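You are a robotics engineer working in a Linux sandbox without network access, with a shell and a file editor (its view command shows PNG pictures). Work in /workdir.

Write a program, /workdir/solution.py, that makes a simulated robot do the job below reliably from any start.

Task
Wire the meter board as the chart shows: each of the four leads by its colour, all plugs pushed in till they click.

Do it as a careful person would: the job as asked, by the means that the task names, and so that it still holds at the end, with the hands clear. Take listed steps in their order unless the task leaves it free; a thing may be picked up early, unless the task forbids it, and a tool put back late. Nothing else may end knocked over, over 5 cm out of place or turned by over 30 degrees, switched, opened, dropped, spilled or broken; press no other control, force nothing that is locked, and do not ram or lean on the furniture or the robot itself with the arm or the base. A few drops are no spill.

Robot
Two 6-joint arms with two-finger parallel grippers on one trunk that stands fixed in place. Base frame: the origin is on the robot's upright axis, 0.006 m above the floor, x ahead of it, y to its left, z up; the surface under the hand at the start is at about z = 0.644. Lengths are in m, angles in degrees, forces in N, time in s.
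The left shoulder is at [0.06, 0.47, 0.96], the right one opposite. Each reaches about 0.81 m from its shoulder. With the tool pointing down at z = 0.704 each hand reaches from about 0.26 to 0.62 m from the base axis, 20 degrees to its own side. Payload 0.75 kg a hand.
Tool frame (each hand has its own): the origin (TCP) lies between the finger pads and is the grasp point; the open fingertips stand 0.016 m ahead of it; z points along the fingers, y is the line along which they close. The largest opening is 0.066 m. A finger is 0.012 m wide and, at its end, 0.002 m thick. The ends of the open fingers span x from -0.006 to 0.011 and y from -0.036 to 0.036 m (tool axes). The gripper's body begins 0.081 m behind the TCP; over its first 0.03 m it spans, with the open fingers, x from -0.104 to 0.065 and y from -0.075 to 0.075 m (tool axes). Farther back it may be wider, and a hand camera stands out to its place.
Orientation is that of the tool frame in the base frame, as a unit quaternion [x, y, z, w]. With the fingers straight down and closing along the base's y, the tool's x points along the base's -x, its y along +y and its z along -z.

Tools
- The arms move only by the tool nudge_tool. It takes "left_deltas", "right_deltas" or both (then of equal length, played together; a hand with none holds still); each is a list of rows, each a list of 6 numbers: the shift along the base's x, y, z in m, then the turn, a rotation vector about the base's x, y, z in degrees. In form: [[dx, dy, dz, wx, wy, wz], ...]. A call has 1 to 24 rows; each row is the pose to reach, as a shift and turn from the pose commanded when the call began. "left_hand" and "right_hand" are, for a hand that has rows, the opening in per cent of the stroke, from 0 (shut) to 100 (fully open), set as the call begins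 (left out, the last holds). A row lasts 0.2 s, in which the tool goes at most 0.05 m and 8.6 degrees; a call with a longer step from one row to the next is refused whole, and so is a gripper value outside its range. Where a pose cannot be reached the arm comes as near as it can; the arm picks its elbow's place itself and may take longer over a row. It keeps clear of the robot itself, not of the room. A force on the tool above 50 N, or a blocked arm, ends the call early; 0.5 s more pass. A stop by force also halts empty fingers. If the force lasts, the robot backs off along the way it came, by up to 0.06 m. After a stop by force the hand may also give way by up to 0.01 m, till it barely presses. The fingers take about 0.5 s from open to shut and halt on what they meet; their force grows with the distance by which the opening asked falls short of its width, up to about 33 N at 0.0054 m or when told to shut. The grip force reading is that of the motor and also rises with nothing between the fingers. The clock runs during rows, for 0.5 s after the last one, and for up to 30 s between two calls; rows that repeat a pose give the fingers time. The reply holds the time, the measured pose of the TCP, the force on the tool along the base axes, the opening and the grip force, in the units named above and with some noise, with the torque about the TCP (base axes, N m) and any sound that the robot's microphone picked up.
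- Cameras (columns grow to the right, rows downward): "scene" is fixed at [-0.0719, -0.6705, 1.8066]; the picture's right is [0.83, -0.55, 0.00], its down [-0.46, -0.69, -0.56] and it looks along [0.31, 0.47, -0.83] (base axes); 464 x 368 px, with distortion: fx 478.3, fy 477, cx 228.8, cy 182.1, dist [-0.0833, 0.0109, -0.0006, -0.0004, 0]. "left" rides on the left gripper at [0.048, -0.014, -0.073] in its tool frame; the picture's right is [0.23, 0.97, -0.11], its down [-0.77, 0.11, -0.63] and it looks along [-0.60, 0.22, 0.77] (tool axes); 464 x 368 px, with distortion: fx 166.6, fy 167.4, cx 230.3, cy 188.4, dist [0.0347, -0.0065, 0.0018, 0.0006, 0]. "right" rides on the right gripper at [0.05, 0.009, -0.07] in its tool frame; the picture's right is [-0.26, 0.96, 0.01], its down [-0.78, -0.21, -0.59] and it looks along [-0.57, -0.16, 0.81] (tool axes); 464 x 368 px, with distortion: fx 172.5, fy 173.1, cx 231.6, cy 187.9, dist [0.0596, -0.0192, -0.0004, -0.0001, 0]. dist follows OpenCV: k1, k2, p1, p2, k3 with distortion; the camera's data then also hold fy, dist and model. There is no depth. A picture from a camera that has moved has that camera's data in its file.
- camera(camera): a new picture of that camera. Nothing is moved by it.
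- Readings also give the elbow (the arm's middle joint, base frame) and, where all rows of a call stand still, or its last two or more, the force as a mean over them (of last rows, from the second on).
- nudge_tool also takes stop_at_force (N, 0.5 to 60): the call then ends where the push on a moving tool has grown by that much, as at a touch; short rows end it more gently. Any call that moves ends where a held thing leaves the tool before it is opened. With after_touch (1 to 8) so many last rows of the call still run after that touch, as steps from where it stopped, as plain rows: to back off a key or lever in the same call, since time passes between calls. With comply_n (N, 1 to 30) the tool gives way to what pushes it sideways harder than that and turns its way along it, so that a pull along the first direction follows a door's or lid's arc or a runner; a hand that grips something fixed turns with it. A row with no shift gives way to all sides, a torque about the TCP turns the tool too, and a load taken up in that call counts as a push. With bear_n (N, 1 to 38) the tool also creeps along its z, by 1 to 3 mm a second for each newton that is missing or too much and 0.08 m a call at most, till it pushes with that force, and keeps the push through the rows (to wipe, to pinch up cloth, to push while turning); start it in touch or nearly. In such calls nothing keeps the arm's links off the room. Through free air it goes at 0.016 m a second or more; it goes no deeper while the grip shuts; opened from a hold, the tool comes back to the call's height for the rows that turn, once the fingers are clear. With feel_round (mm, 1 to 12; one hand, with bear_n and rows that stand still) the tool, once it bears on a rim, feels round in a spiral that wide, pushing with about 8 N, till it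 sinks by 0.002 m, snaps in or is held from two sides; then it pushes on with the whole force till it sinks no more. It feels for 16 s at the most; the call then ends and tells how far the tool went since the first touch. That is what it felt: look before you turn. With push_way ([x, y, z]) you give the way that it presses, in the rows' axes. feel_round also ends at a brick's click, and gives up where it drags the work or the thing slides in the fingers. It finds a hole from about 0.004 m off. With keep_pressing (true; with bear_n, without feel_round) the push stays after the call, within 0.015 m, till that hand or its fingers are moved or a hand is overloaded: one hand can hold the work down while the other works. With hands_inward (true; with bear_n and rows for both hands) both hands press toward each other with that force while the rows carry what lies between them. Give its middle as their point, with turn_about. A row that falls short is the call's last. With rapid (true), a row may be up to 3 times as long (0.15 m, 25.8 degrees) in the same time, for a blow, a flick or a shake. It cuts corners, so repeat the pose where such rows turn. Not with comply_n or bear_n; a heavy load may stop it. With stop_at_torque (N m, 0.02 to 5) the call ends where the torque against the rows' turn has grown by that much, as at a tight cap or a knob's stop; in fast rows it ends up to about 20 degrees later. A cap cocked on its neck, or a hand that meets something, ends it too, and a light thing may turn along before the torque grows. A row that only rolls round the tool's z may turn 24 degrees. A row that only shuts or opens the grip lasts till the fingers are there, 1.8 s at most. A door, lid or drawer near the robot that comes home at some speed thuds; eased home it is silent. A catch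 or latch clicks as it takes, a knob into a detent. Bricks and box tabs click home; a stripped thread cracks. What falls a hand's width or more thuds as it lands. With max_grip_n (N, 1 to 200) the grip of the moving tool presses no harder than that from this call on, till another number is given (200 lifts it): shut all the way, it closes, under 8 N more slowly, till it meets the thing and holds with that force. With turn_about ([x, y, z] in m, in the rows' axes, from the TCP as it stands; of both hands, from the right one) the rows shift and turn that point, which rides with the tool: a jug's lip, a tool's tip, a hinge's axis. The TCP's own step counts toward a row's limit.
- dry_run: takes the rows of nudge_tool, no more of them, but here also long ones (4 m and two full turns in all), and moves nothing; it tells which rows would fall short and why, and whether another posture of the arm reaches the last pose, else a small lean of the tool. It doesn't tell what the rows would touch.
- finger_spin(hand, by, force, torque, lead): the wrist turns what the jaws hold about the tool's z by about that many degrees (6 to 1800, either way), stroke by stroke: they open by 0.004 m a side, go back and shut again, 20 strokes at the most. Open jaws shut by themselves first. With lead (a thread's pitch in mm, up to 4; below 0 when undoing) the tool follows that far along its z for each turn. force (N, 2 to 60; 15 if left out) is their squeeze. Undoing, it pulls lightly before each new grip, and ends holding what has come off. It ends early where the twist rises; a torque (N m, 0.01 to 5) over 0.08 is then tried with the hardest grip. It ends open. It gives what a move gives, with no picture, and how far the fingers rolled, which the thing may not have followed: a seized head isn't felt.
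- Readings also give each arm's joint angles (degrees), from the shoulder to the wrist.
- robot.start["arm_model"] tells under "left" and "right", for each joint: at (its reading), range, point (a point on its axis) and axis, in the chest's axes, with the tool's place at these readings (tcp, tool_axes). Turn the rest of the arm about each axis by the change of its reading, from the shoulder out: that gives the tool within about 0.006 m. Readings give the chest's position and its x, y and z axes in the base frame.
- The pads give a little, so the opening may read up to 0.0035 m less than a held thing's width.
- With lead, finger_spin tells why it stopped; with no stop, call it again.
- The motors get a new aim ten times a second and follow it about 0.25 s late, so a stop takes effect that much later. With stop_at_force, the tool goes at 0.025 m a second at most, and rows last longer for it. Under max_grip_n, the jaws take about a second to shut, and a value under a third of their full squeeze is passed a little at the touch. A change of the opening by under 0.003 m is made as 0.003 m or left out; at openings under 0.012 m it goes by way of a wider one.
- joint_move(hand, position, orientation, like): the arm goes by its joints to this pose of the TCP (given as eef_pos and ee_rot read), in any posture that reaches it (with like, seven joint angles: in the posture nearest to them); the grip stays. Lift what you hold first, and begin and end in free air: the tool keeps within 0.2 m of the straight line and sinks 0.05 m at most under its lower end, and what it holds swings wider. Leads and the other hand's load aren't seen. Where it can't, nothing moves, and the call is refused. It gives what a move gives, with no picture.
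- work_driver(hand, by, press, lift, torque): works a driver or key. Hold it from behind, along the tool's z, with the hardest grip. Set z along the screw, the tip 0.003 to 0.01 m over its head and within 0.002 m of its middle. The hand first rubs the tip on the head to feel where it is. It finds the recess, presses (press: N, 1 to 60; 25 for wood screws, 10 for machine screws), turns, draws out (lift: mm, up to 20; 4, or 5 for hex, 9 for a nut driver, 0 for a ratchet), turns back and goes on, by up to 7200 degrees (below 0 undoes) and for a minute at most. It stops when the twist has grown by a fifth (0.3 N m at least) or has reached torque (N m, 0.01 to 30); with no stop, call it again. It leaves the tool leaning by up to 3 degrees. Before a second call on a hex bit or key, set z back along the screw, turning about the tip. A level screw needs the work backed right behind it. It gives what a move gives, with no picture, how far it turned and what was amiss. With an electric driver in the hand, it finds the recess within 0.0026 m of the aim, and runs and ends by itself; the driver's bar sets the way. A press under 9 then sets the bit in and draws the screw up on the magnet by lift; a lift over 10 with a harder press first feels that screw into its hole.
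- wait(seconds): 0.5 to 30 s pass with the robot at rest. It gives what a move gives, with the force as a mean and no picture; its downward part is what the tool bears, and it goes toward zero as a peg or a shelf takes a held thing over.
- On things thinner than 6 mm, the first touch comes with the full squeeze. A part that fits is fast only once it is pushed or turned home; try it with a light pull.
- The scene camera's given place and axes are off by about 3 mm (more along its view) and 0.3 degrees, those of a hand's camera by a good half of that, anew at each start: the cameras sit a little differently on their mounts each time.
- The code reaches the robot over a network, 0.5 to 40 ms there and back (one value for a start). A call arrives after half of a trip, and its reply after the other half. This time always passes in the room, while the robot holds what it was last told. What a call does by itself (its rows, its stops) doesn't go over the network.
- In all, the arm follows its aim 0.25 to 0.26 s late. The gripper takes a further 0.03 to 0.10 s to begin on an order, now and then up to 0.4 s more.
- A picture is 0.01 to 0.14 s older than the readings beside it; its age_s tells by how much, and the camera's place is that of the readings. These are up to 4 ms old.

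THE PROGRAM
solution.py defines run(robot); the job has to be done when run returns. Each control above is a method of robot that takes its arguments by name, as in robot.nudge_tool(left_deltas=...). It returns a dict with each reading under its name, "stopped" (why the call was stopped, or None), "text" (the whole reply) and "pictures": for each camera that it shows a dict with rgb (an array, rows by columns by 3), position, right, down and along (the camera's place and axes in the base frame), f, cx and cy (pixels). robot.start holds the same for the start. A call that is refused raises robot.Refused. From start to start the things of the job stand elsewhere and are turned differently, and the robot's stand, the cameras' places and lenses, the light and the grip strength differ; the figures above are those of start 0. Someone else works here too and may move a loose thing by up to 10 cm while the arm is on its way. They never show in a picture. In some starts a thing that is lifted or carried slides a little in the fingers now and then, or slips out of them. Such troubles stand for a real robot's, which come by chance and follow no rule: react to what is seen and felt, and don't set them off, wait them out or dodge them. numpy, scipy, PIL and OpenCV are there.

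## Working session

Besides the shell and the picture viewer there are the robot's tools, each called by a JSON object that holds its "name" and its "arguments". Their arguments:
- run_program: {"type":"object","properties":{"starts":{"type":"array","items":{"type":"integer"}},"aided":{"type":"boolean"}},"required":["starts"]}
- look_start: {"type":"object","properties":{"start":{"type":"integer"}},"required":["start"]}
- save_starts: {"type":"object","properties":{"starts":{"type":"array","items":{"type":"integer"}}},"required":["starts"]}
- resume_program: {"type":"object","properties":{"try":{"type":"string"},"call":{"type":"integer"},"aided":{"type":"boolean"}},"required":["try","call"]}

Start 0 reads:
time_s: 0.0
left_eef_pos: [0.4002, 0.1217, 0.9506]
left_ee_rot: [0.0, 1.0, 0.004, -0.004]
left_ft_force: [-0.3, -0.7, -0.4]
left_ft_torque: [0.03, 0.03, 0.01]
left_gripper_width: 0.066
left_grip_force: 0.0
left_joint angles: [45.7, 27.9, 0.0, 71.1, 0.1, 81.7, 45.6]
left_elbow: [0.195, 0.3322, 1.197]
right_eef_pos: [0.3687, -0.2506, 0.9513]
right_ee_rot: [-0.001, 1.0, -0.004, -0.005]
right_ft_force: [-0.2, 0.3, -0.8]
right_ft_torque: [0.05, 0.0, 0.01]
right_gripper_width: 0.066
right_grip_force: 0.1
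right_joint angles: [35.5, 7.4, 0.0, 101.8, -0.1, 71.5, 35.3]
right_elbow: [0.1399, -0.4131, 1.2502]
chest position: [-0.0, -0.0001, 0.9599]
chest axes: [[1.0, 0.0, 0.0], [0.0, 1.0, 0.0], [0.0, 0.0, 1.0]]
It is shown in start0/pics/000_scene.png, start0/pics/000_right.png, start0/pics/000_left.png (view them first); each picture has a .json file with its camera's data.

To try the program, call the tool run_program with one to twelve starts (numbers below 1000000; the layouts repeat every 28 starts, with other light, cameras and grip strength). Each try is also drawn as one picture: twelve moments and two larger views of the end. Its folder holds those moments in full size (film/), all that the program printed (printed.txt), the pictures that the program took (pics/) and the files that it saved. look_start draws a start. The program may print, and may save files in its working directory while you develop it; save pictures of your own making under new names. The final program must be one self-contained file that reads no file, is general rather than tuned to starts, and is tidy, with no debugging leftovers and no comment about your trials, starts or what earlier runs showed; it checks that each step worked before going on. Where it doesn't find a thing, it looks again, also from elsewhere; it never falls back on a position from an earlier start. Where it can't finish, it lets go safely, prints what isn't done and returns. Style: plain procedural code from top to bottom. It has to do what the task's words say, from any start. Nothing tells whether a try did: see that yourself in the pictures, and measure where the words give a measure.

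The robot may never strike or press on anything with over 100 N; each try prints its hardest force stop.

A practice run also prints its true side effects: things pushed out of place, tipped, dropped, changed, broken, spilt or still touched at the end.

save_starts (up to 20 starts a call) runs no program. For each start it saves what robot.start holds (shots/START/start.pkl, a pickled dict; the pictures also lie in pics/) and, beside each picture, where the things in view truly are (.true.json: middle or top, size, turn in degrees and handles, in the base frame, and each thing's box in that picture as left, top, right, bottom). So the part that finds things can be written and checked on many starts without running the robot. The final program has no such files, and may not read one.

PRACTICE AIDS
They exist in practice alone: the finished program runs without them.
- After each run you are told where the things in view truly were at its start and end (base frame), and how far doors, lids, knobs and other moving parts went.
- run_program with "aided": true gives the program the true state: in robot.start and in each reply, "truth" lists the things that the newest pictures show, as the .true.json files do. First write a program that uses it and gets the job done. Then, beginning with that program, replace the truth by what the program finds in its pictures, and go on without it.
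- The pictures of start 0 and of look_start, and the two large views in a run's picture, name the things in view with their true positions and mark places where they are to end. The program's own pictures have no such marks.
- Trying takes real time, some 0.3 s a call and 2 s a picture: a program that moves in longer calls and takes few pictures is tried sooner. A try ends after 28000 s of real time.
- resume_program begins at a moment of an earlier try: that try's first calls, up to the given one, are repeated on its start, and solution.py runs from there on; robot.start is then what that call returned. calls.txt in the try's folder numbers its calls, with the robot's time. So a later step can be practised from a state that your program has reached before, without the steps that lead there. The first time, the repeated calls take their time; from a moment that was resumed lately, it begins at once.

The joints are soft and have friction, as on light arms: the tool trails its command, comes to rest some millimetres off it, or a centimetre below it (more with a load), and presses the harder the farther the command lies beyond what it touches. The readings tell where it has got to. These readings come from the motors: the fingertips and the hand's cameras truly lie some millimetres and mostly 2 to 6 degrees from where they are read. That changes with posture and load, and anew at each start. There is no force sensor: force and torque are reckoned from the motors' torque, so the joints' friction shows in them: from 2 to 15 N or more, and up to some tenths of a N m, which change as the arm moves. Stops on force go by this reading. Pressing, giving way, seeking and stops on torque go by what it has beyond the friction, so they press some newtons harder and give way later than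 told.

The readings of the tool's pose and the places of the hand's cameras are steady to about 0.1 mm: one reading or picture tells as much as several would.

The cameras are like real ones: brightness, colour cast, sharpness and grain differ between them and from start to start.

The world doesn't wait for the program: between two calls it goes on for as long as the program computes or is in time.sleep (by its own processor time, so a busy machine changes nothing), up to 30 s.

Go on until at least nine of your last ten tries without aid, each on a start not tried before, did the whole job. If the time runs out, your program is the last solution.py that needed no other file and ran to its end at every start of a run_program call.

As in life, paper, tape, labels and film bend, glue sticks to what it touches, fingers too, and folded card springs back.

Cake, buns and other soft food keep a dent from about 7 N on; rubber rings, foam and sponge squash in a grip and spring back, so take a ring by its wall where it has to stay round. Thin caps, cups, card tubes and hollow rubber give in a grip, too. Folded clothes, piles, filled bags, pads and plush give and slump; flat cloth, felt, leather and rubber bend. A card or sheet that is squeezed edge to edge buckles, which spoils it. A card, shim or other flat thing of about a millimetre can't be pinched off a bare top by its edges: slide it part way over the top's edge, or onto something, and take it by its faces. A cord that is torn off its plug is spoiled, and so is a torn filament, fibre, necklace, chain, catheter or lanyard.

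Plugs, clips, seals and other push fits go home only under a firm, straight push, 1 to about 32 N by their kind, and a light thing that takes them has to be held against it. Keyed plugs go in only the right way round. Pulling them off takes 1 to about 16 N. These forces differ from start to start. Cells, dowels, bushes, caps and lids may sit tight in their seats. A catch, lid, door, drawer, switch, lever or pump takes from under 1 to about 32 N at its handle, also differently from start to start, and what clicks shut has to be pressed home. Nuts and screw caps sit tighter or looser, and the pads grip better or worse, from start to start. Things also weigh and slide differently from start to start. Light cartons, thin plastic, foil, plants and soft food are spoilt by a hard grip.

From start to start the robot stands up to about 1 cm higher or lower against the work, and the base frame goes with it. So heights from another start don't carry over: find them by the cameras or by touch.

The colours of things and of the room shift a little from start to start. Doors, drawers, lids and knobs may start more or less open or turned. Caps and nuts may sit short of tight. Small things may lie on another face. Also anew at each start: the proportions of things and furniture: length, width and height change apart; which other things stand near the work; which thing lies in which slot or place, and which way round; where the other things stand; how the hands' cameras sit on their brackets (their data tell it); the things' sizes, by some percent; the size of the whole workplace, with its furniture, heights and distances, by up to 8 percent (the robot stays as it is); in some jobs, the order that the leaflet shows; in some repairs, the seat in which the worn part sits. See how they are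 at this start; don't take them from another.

View /workdir/start0/pics/000_scene.png

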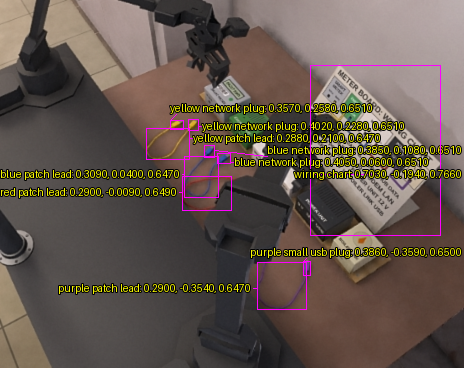

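View /workdir/start0/pics/000_right.png

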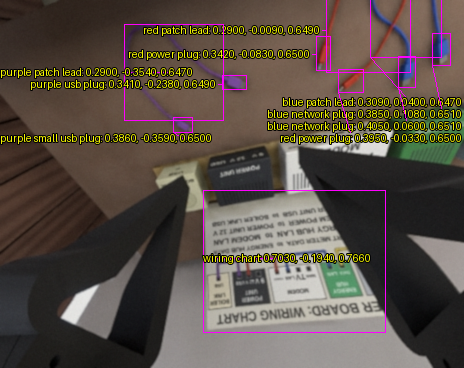

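View /workdir/start0/pics/000_left.png

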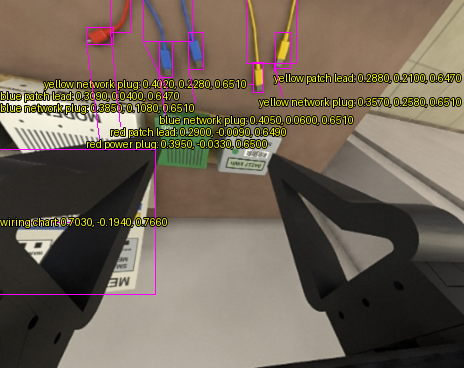

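```bash
cd /workdir; ls -laR . | head -50; cat start0/pics/*.json; nproc; free -g; python3 -c "import cv2,scipy,numpy,sys;print(cv2.__version__,scipy.__version__,numpy.__version__,sys.version)"; pip list 2>/dev/null
```

```text
.:
total 16
drwxr-xr-x  4 agent agent 4096 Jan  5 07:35 .
drwxr-xr-x 22 root  root  4096 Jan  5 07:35 ..
drwxr-xr-x  2 agent agent 4096 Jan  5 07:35 pics
drwxr-xr-x  3 agent agent 4096 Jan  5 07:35 start0

./pics:
total 8
drwxr-xr-x 2 agent agent 4096 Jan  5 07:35 .
drwxr-xr-x 4 agent agent 4096 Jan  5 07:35 ..

./start0:
total 12
drwxr-xr-x 3 agent agent 4096 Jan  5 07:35 .
drwxr-xr-x 4 agent agent 4096 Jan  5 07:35 ..
drwxr-xr-x 2 agent agent 4096 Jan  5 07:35 pics

./start0/pics:
total 692
drwxr-xr-x 2 agent agent   4096 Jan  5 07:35 .
drwxr-xr-x 3 agent agent   4096 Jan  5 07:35 ..
-rw-r--r-- 1 agent agent    276 Jan  1  1970 000_left.json
-rw-r--r-- 1 agent agent 217986 Jan  1  1970 000_left.png
-rw-r--r-- 1 agent agent    280 Jan  1  1970 000_right.json
-rw-r--r-- 1 agent agent 232908 Jan  1  1970 000_right.png
-rw-r--r-- 1 agent agent    279 Jan  1  1970 000_scene.json
-rw-r--r-- 1 agent agent 231227 Jan  1  1970 000_scene.png
{"position": [0.3542, 0.1075, 1.0242], "right": [-0.2251, 0.9674, 0.1159], "down": [0.7718, 0.1045, 0.6272], "along": [0.5946, 0.2306, -0.7703], "f": 166.6, "cx": 230.3, "cy": 188.4, "fy": 167.4, "dist": [0.0347, -0.0065, 0.0018, 0.0006, 0], "model": "radial", "age_s": 0.126}{"position": [0.3178, -0.2413, 1.0226], "right": [0.2611, 0.965, -0.0205], "down": [0.7874, -0.2006, 0.5828], "along": [0.5584, -0.1683, -0.8123], "f": 172.5, "cx": 231.6, "cy": 187.9, "fy": 173.1, "dist": [0.0596, -0.0192, -0.0004, -0.0001, 0], "model": "radial", "age_s": 0.128}{"position": [-0.0719, -0.6705, 1.8066], "right": [0.8326, -0.5539,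 0.0], "down": [-0.458, -0.6884, -0.5624], "along": [0.3115, 0.4683, -0.8269], "f": 478.3, "cx": 228.8, "cy": 182.1, "fy": 477.0, "dist": [-0.0833, 0.0109, -0.0006, -0.0004, 0], "model": "radial", "age_s": 0.127}2
               total        used        free      shared  buff/cache   available
Mem:               3           0           3           0           0           3
Swap:              0           0           0
4.12.0 1.16.1 2.3.5 3.13.15 (main, Aug  5 2026, 12:25:43) [GCC 15.3.0]
```

{"name": "save_starts", "arguments": {"starts": [0,1,2,3,4,5,6,7,8,9,10,11,12,13,14,15,16,17,18,19]}}

```text
shots/0: start.pkl, pics/000_scene.true.json, pics/000_right.true.json, pics/000_left.true.json
shots/1: start.pkl, pics/000_scene.true.json, pics/000_right.true.json, pics/000_left.true.json
shots/2: start.pkl, pics/000_scene.true.json, pics/000_right.true.json, pics/000_left.true.json
shots/3: start.pkl, pics/000_scene.true.json, pics/000_right.true.json, pics/000_left.true.json
shots/4: start.pkl, pics/000_scene.true.json, pics/000_right.true.json, pics/000_left.true.json
shots/5: start.pkl, pics/000_scene.true.json, pics/000_right.true.json, pics/000_left.true.json
shots/6: start.pkl, pics/000_scene.true.json, pics/000_right.true.json, pics/000_left.true.json
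shots/7: start.pkl, pics/000_scene.true.json, pics/000_right.true.json, pics/000_left.true.json
shots/8: start.pkl, pics/000_scene.true.json, pics/000_right.true.json, pics/000_left.true.json
shots/9: start.pkl, pics/000_scene.true.json, pics/000_right.true.json, pics/000_left.true.json
shots/10: start.pkl, pics/000_scene.true.json, pics/000_right.true.json, pics/000_left.true.json
shots/11: start.pkl, pics/000_scene.true.json, pics/000_right.true.json, pics/000_left.true.json
shots/12: start.pkl, pics/000_scene.true.json, pics/000_right.true.json, pics/000_left.true.json
shots/13: start.pkl, pics/000_scene.true.json, pics/000_right.true.json, pics/000_left.true.json
shots/14: start.pkl, pics/000_scene.true.json, pics/000_right.true.json, pics/000_left.true.json
shots/15: start.pkl, pics/000_scene.true.json, pics/000_right.true.json, pics/000_left.true.json
shots/16: start.pkl, pics/000_scene.true.json, pics/000_right.true.json, pics/000_left.true.json
shots/17: start.pkl, pics/000_scene.true.json, pics/000_right.true.json, pics/000_left.true.json
shots/18: start.pkl, pics/000_scene.true.json, pics/000_right.true.json, pics/000_left.true.json
shots/19: start.pkl, pics/000_scene.true.json, pics/000_right.true.json, pics/000_left.true.json
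```

{"name": "look_start", "arguments": {"start": 1}}

```text
time_s: 0.0
left_eef_pos: [0.3201, 0.152, 1.0189]
left_ee_rot: [-0.001, 1.0, 0.004, -0.003]
left_ft_force: [-0.6, -0.6, 0.9]
left_ft_torque: [0.0, 0.02, -0.02]
left_gripper_width: 0.066
left_grip_force: 0.1
left_joint angles: [50.7, 10.7, 0.0, 84.1, 0.0, 85.9, 50.8]
left_elbow: [0.132, 0.3819, 1.2439]
right_eef_pos: [0.3311, -0.1251, 1.018]
right_ee_rot: [-0.001, 1.0, -0.005, -0.004]
right_ft_force: [0.0, 0.4, -0.1]
right_ft_torque: [0.0, 0.0, -0.03]
right_gripper_width: 0.066
right_grip_force: 0.0
right_joint angles: [51.8, 16.4, 0.0, 76.1, 0.1, 88.3, 51.7]
right_elbow: [0.148, -0.3591, 1.2311]
chest position: [0.0, 0.0001, 0.9601]
chest axes: [[1.0, 0.0, 0.0], [0.0, 1.0, 0.0], [0.0, 0.0, 1.0]]
pictures: runs/002_start1/pics/000_scene.png, runs/002_start1/pics/000_right.png, runs/002_start1/pics/000_left.png
```

```bash
cd /workdir; ls -R shots/0; python3 -c "
import json,pickle
for c in ['scene','left']:
    d=json.load(open(f'shots/0/pics/000_{c}.true.json'))
    print(type(d))
    for t in (d if isinstance(d,list) else d.items()): print(t)
s=pickle.load(open('shots/0/start.pkl','rb'))
for k,v in s.items():
    if k!='pictures': print(k,v)
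print({k:(v if k!='rgb' else v.shape) for k,v in s['pictures']['left'].items()})
"
```

```text
shots/0:
pics
start.pkl

shots/0/pics:
000_left.json
000_left.png
000_left.true.json
000_right.json
000_right.png
000_right.true.json
000_scene.json
000_scene.png
000_scene.true.json
<class 'dict'>
('time_s', 0.0)
('things', [{'name': 'yellow patch lead', 'centre': [0.288, 0.21, 0.647], 'corners': [[0.382, 0.219, 0.651], [0.335, 0.257, 0.651], [0.227, 0.218, 0.646], [0.25, 0.171, 0.646]], 'top_z': 0.651, 'box': [146, 128, 189, 159]}, {'name': 'yellow network plug', 'centre': [0.357, 0.258, 0.651], 'size': [0.015, 0.013, 0.047], 'yaw': -87.0, 'tilt': 90, 'foot_top_z': [0.644, 0.657], 'box': [170, 120, 183, 129]}, {'name': 'yellow network plug', 'centre': [0.402, 0.228, 0.651], 'size': [0.015, 0.013, 0.047], 'yaw': -67.0, 'tilt': 90, 'foot_top_z': [0.644, 0.657], 'box': [188, 119, 198, 130]}, {'name': 'blue patch lead', 'centre': [0.309, 0.04, 0.647], 'corners': [[0.384, 0.057, 0.651], [0.365, 0.099, 0.651], [0.255, 0.034, 0.648], [0.278, -0.014, 0.648]], 'top_z': 0.651, 'box': [184, 156, 218, 197]}, {'name': 'blue network plug', 'centre': [0.385, 0.108, 0.651], 'size': [0.015, 0.013, 0.047], 'yaw': -67.0, 'tilt': 90, 'foot_top_z': [0.644, 0.657], 'box': [204, 145, 214, 157]}, {'name': 'blue network plug', 'centre': [0.405, 0.06, 0.651], 'size': [0.015, 0.013, 0.047], 'yaw': -83.0, 'tilt': 90, 'foot_top_z': [0.644, 0.657], 'box': [217, 153, 230, 163]}, {'name': 'red patch lead', 'centre': [0.29, -0.009, 0.649], 'corners': [[0.385, -0.016, 0.65], [0.265, 0.037, 0.652], [0.231, -0.018, 0.648], [0.322, -0.077, 0.65]], 'top_z': 0.652, 'box': [182, 176, 231, 210]}, {'name': 'red power plug', 'centre': [0.395, -0.033, 0.65], 'size': [0.012, 0.012, 0.044], 'yaw': -150.0, 'tilt': 90, 'foot_top_z':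 [0.644, 0.656]}, {'name': 'red power plug', 'centre': [0.342, -0.083, 0.65], 'size': [0.012, 0.012, 0.044], 'yaw': -106.0, 'tilt': 90, 'foot_top_z': [0.644, 0.656]}, {'name': 'purple patch lead', 'centre': [0.29, -0.354, 0.647], 'corners': [[0.373, -0.371, 0.65], [0.33, -0.255, 0.649], [0.238, -0.348, 0.646], [0.268, -0.41, 0.646]], 'top_z': 0.65, 'box': [257, 262, 306, 309]}, {'name': 'purple usb plug', 'centre': [0.341, -0.238, 0.649], 'size': [0.016, 0.01, 0.043], 'yaw': -32.0, 'tilt': 90, 'foot_top_z': [0.644, 0.655]}, {'name': 'purple small usb plug', 'centre': [0.386, -0.359, 0.65], 'size': [0.013, 0.01, 0.039], 'yaw': -47.0, 'tilt': 90, 'foot_top_z': [0.644, 0.655], 'box': [303, 261, 310, 275]}, {'name': 'wiring chart', 'centre': [0.703, -0.194, 0.766], 'size': [0.404, 0.17, 0.244], 'yaw': -94.0, 'tilt': 0, 'foot_top_z': [0.644, 0.888], 'box': [310, 65, 440, 235]}])
<class 'dict'>
('time_s', 0.0)
('things', [{'name': 'yellow patch lead', 'centre': [0.288, 0.21, 0.647], 'corners': [[0.382, 0.219, 0.651], [0.335, 0.257, 0.651], [0.227, 0.218, 0.646], [0.25, 0.171, 0.646]], 'top_z': 0.651, 'box': [246, -1, 296, 63]}, {'name': 'yellow network plug', 'centre': [0.357, 0.258, 0.651], 'size': [0.015, 0.013, 0.047], 'yaw': -87.0, 'tilt': 90, 'foot_top_z': [0.644, 0.657], 'box': [275, 32, 290, 68]}, {'name': 'yellow network plug', 'centre': [0.402, 0.228, 0.651], 'size': [0.015, 0.013, 0.047], 'yaw': -67.0, 'tilt': 90, 'foot_top_z': [0.644, 0.657], 'box': [253, 62, 263, 92]}, {'name': 'blue patch lead', 'centre': [0.309, 0.04, 0.647], 'corners': [[0.384, 0.057, 0.651], [0.365, 0.099, 0.651], [0.255, 0.034, 0.648], [0.278, -0.014, 0.648]], 'top_z': 0.651, 'box': [143, -1, 192, 41]}, {'name': 'blue network plug', 'centre': [0.385, 0.108, 0.651], 'size': [0.015, 0.013, 0.047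], 'yaw': -67.0, 'tilt': 90, 'foot_top_z': [0.644, 0.657], 'box': [188, 32, 203, 69]}, {'name': 'blue network plug', 'centre': [0.405, 0.06, 0.651], 'size': [0.015, 0.013, 0.047], 'yaw': -83.0, 'tilt': 90, 'foot_top_z': [0.644, 0.657], 'box': [159, 41, 172, 77]}, {'name': 'red patch lead', 'centre': [0.29, -0.009, 0.649], 'corners': [[0.385, -0.016, 0.65], [0.265, 0.037, 0.652], [0.231, -0.018, 0.648], [0.322, -0.077, 0.65]], 'top_z': 0.652, 'box': [110, -2, 130, 32]}, {'name': 'red power plug', 'centre': [0.395, -0.033, 0.65], 'size': [0.012, 0.012, 0.044], 'yaw': -150.0, 'tilt': 90, 'foot_top_z': [0.644, 0.656], 'box': [86, 27, 113, 44]}, {'name': 'red power plug', 'centre': [0.342, -0.083, 0.65], 'size': [0.012, 0.012, 0.044], 'yaw': -106.0, 'tilt': 90, 'foot_top_z': [0.644, 0.656]}, {'name': 'purple patch lead', 'centre': [0.29, -0.354, 0.647], 'corners': [[0.373, -0.371, 0.65], [0.33, -0.255, 0.649], [0.238, -0.348, 0.646], [0.268, -0.41, 0.646]], 'top_z': 0.65}, {'name': 'purple usb plug', 'centre': [0.341, -0.238, 0.649], 'size': [0.016, 0.01, 0.043], 'yaw': -32.0, 'tilt': 90, 'foot_top_z': [0.644, 0.655]}, {'name': 'purple small usb plug', 'centre': [0.386, -0.359, 0.65], 'size': [0.013, 0.01, 0.039], 'yaw': -47.0, 'tilt': 90, 'foot_top_z': [0.644, 0.655]}, {'name': 'wiring chart', 'centre': [0.703, -0.194, 0.766], 'size': [0.404, 0.17, 0.244], 'yaw': -94.0, 'tilt': 0, 'foot_top_z': [0.644, 0.888], 'box': [-8, 149, 155, 294]}])
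stopped None
text time_s: 0.0
left_eef_pos: [0.4002, 0.1217, 0.9506]
left_ee_rot: [0.0, 1.0, 0.004, -0.004]
left_ft_force: [-0.3, -0.7, -0.4]
left_ft_torque: [0.03, 0.03, 0.01]
left_gripper_width: 0.066
left_grip_force: 0.0
left_joint angles: [45.7, 27.9, 0.0, 71.1, 0.1, 81.7, 45.6]
left_elbow: [0.195, 0.3322, 1.197]
right_eef_pos: [0.3687, -0.2506, 0.9513]
right_ee_rot: [-0.001, 1.0, -0.004, -0.005]
right_ft_force: [-0.2, 0.3, -0.8]
right_ft_torque: [0.05, 0.0, 0.01]
right_gripper_width: 0.066
right_grip_force: 0.1
right_joint angles: [35.5, 7.4, 0.0, 101.8, -0.1, 71.5, 35.3]
right_elbow: [0.1399, -0.4131, 1.2502]
chest position: [-0.0, -0.0001, 0.9599]
chest axes: [[1.0, 0.0, 0.0], [0.0, 1.0, 0.0], [0.0, 0.0, 1.0]]
time_s 0.0
left_eef_pos [0.4002, 0.1217, 0.9506]
left_ee_rot [0.0, 1.0, 0.004, -0.004]
left_ft_force [-0.3, -0.7, -0.4]
left_ft_torque [0.03, 0.03, 0.01]
left_gripper_width 0.066
left_grip_force 0.0
left_joint angles [45.7, 27.9, 0.0, 71.1, 0.1, 81.7, 45.6]
left_elbow [0.195, 0.3322, 1.197]
right_eef_pos [0.3687, -0.2506, 0.9513]
right_ee_rot [-0.001, 1.0, -0.004, -0.005]
right_ft_force [-0.2, 0.3, -0.8]
right_ft_torque [0.05, 0.0, 0.01]
right_gripper_width 0.066
right_grip_force 0.1
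right_joint angles [35.5, 7.4, 0.0, 101.8, -0.1, 71.5, 35.3]
right_elbow [0.1399, -0.4131, 1.2502]
chest position [-0.0, -0.0001, 0.9599]
chest axes [[1.0, 0.0, 0.0], [0.0, 1.0, 0.0], [0.0, 0.0, 1.0]]
arm_model {'left': {'at': [45.65, 27.92, 0.0, 71.06, 0.05, 81.74, 45.57], 'range': [[-175.0, 175.0], [-104.0, 70.0], [0.0, 0.0], [2.0, 178.0], [-175.0, 175.0], [-105.0, 126.0], [-175.0, 175.0]], 'point': [[0.06, 0.47, -0.048], [0.06, 0.47, 0.0], [0.06, 0.47, 0.0], [0.195, 0.3319, 0.2372], [0.3331, 0.1906, 0.206], [0.4021, 0.12, 0.1904], [0.4011, 0.1209, 0.0856]], 'axis': [[0.0, 0.0, -1.0], [0.7151, 0.699, 0.0], [0.0, 0.0, 0.0], [0.7151, 0.699, 0.0], [-0.6904, 0.7064, 0.1561], [0.715, 0.6991, -0.0009], [0.0094, -0.0084, 0.9999]], 'slides': [False, False, False, False, False, False, False], 'tcp': [0.4003, 0.1217, -0.0094], 'tool_axes': [[-1.0, 0.0005, 0.0086], [0.0005, 1.0, 0.0084], [-0.0086, 0.0084, -0.9999]]}, 'right': {'at': [35.46, 7.39, 0.0, 101.83, -0.12, 71.46, 35.31], 'range': [[-175.0, 175.0], [-104.0, 70.0], [0.0, 0.0], [2.0, 178.0], [-175.0, 175.0], [-105.0, 126.0], [-175.0, 175.0]], 'point': [[0.06, -0.47, -0.0481], [0.06, -0.47, 0.0], [0.06, -0.47, 0.0], [0.1395, -0.4134, 0.2898], [0.2934, -0.3038, 0.224], [0.3703, -0.249, 0.1911], [0.3694, -0.2499, 0.0863]], 'axis': [[0.0, 0.0, 1.0], [-0.5801, 0.8145, 0.0], [0.0, 0.0, 0.0], [-0.5801, 0.8145, 0.0], [0.7691, 0.5478, -0.3293], [-0.5807, 0.8141, -0.0019], [-0.0087, -0.0085, -0.9999]], 'slides': [False, False, False, False, False, False, False], 'tcp': [0.3686, -0.2507, -0.0087], 'tool_axes': [[-1.0, -0.0024, 0.0079], [-0.0025, 1.0, -0.0085], [-0.0079, -0.0085, -0.9999]]}}
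{'position': array([0.3542, 0.1075, 1.0242]), 'right': array([-0.2251,  0.9674,  0.1159]), 'down': array([0.7718, 0.1045, 0.6272]), 'along': array([ 0.5946,  0.2306, -0.7703]), 'f': 166.6, 'cx': 230.3, 'cy': 188.4, 'fy': 167.4, 'dist': array([ 0.0347, -0.0065,  0.0018,  0.0006,  0.    ]), 'model': 'radial', 'age_s': 0.126, 'rgb': (368, 464, 3)}
```

```bash
cd /workdir; mkdir -p v; cat > mont.py <<'E'
import sys,cv2,numpy as np
def mont(files,out,cols=2,scale=2,rot=False):
    ims=[]
    for f in files:
        im=cv2.imread(f) if isinstance(f,str) else f
        if rot: im=im[::-1,::-1]
        ims.append(cv2.resize(im,None,fx=scale,fy=scale,interpolation=cv2.INTER_CUBIC))
    h=max(i.shape[0] for i in ims);w=max(i.shape[1] for i in ims)
    rows=(len(ims)+cols-1)//cols
    M=np.zeros((rows*h,cols*w,3),np.uint8)
    for k,i in enumerate(ims): M[k//cols*h:k//cols*h+i.shape[0],k%cols*w:k%cols*w+i.shape[1]]=i
    cv2.imwrite(out,M)
if __name__=='__main__':
    mont(sys.argv[4:],sys.argv[1],int(sys.argv[2]),float(sys.argv[3]))
E
python3 mont.py v/a.png 2 2 shots/0/pics/000_scene.png shots/1/pics/000_scene.png shots/2/pics/000_scene.png shots/3/pics/000_scene.png
python3 mont.py v/b.png 2 2 shots/0/pics/000_right.png shots/0/pics/000_left.png shots/1/pics/000_right.png shots/1/pics/000_left.png
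```

```text
(no output)
```

View /workdir/v/a.png

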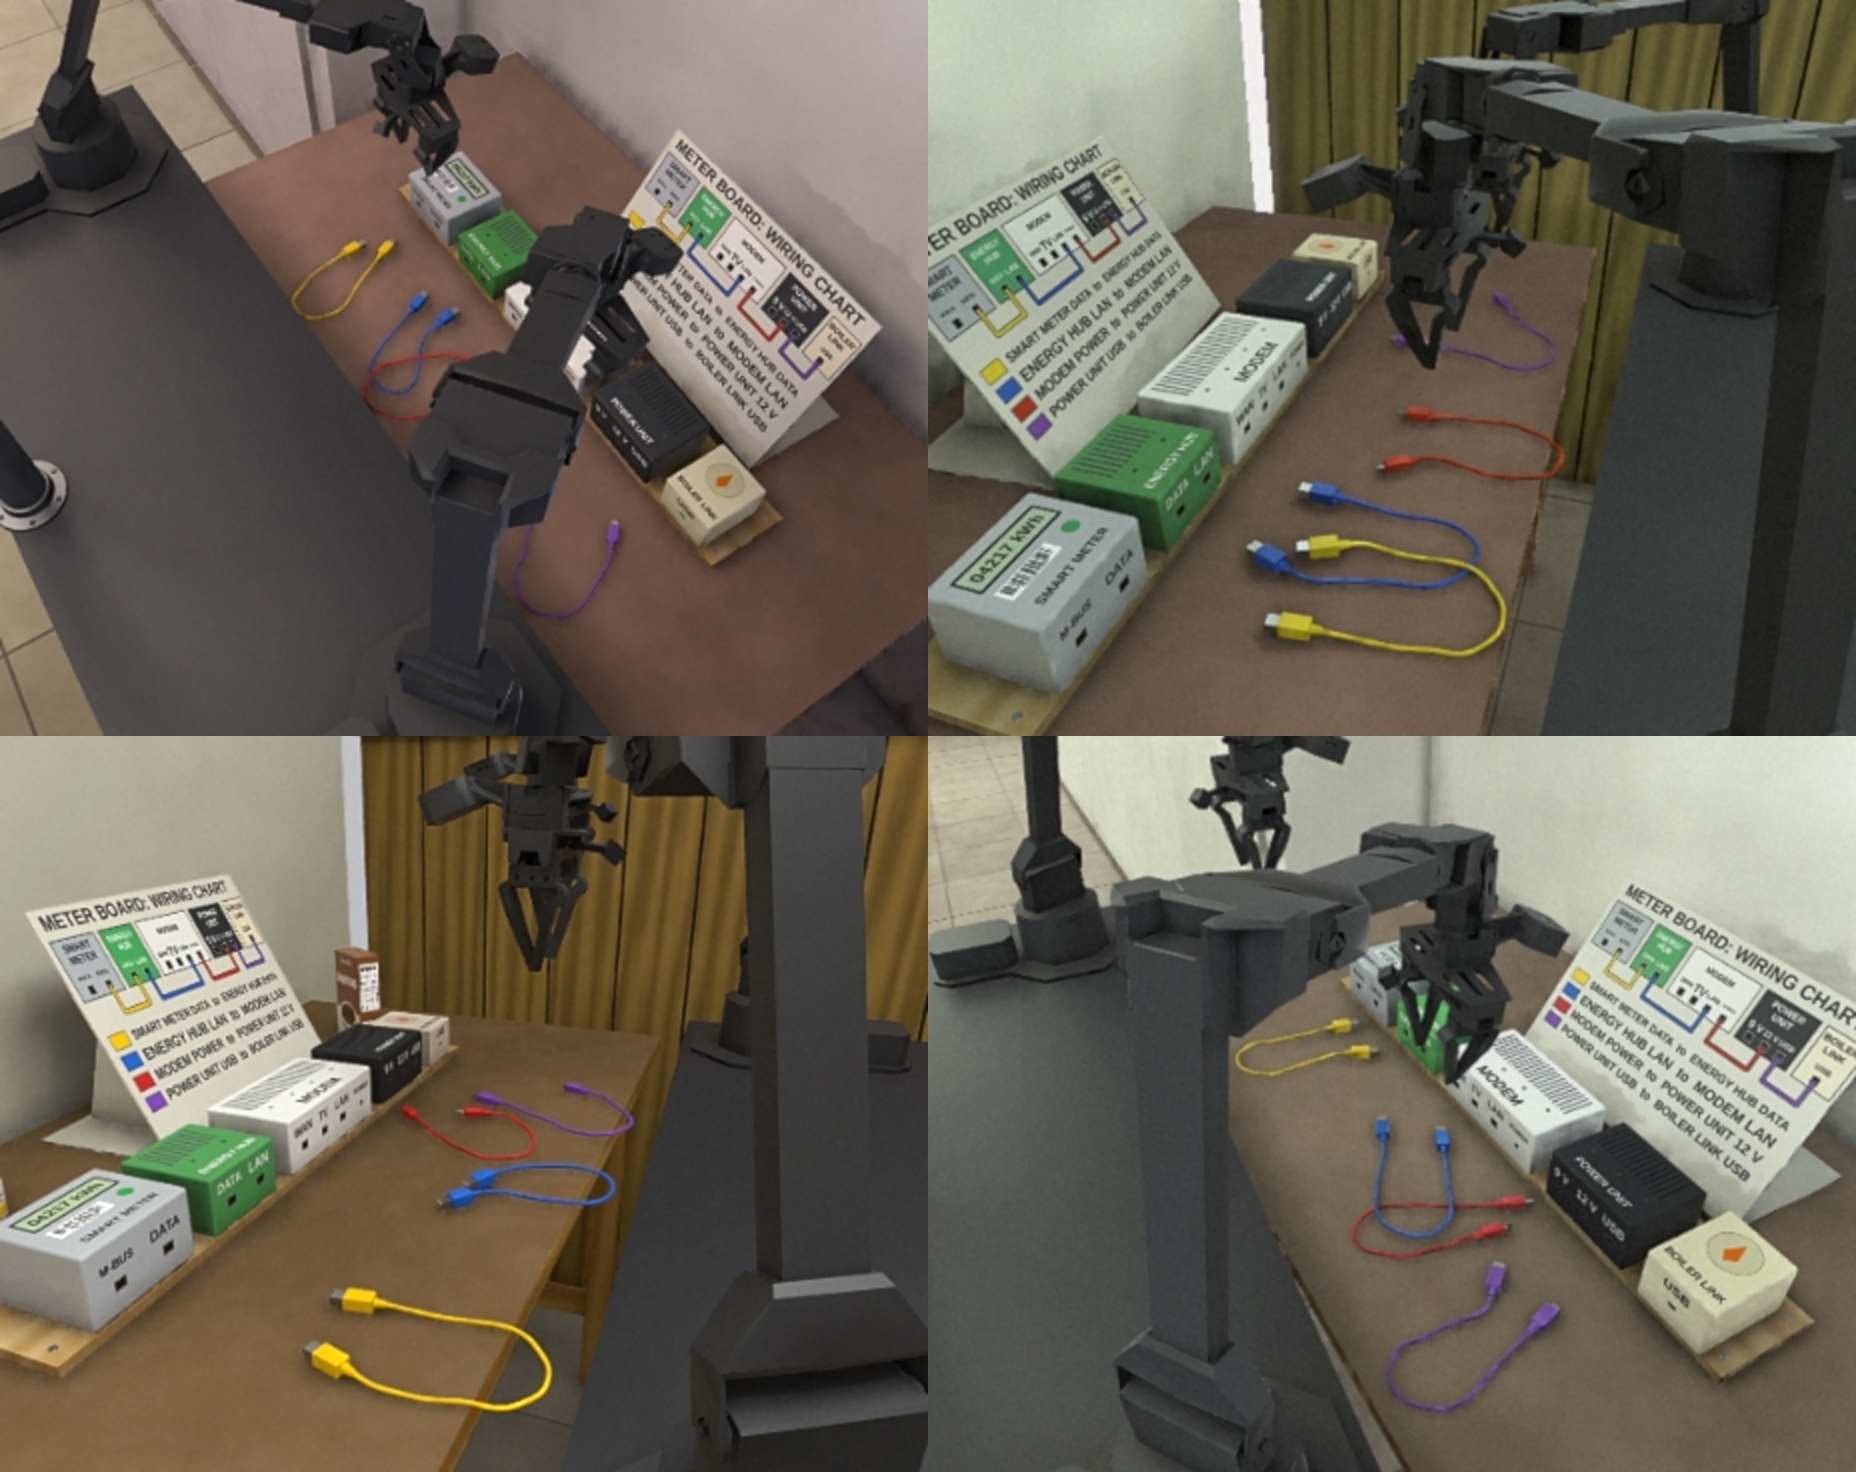

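View /workdir/v/b.png

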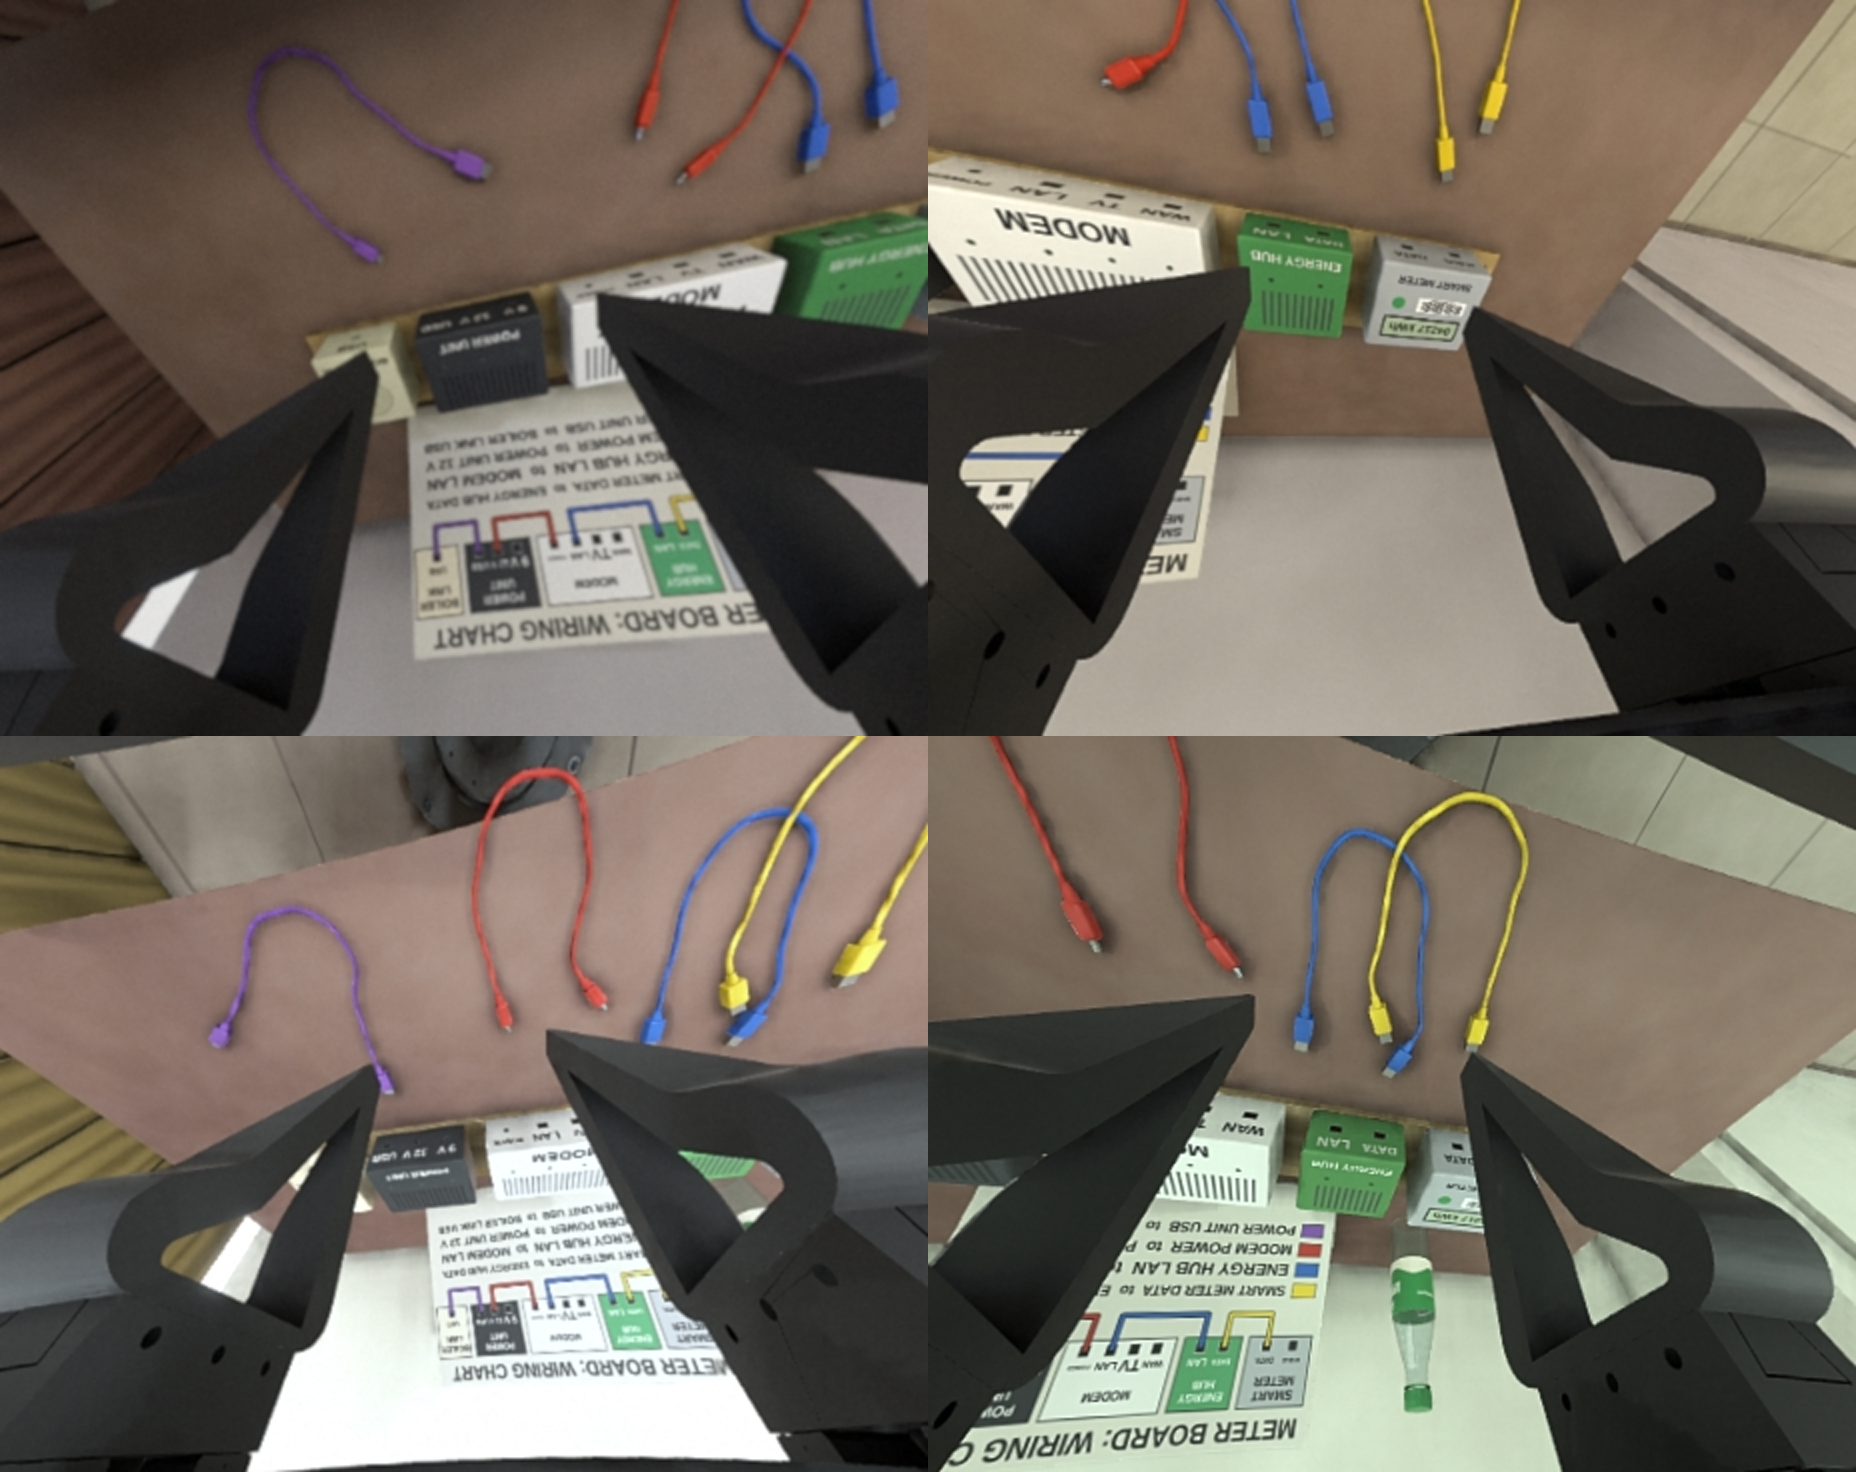

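{"name": "save_starts", "arguments": {"starts": [20,21,22,23,24,25,26,27,28,29,30,31,32,33,34,35,36,37,38,39]}}

```text
shots/20: start.pkl, pics/000_scene.true.json, pics/000_right.true.json, pics/000_left.true.json
shots/21: start.pkl, pics/000_scene.true.json, pics/000_right.true.json, pics/000_left.true.json
shots/22: start.pkl, pics/000_scene.true.json, pics/000_right.true.json, pics/000_left.true.json
shots/23: start.pkl, pics/000_scene.true.json, pics/000_right.true.json, pics/000_left.true.json
shots/24: start.pkl, pics/000_scene.true.json, pics/000_right.true.json, pics/000_left.true.json
shots/25: start.pkl, pics/000_scene.true.json, pics/000_right.true.json, pics/000_left.true.json
shots/26: start.pkl, pics/000_scene.true.json, pics/000_right.true.json, pics/000_left.true.json
shots/27: start.pkl, pics/000_scene.true.json, pics/000_right.true.json, pics/000_left.true.json
shots/28: start.pkl, pics/000_scene.true.json, pics/000_right.true.json, pics/000_left.true.json
shots/29: start.pkl, pics/000_scene.true.json, pics/000_right.true.json, pics/000_left.true.json
shots/30: start.pkl, pics/000_scene.true.json, pics/000_right.true.json, pics/000_left.true.json
shots/31: start.pkl, pics/000_scene.true.json, pics/000_right.true.json, pics/000_left.true.json
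shots/32: start.pkl, pics/000_scene.true.json, pics/000_right.true.json, pics/000_left.true.json
shots/33: start.pkl, pics/000_scene.true.json, pics/000_right.true.json, pics/000_left.true.json
shots/34: start.pkl, pics/000_scene.true.json, pics/000_right.true.json, pics/000_left.true.json
shots/35: start.pkl, pics/000_scene.true.json, pics/000_right.true.json, pics/000_left.true.json
shots/36: start.pkl, pics/000_scene.true.json, pics/000_right.true.json, pics/000_left.true.json
shots/37: start.pkl, pics/000_scene.true.json, pics/000_right.true.json, pics/000_left.true.json
shots/38: start.pkl, pics/000_scene.true.json, pics/000_right.true.json, pics/000_left.true.json
shots/39: start.pkl, pics/000_scene.true.json, pics/000_right.true.json, pics/000_left.true.json
```

```bash
cd /workdir; python3 mont.py v/a.png 4 1.05 $(for i in $(seq 4 15); do echo shots/$i/pics/000_scene.png; done); python3 mont.py v/b.png 4 1.05 $(for i in $(seq 16 27); do echo shots/$i/pics/000_scene.png; done)
```

```text
(no output)
```

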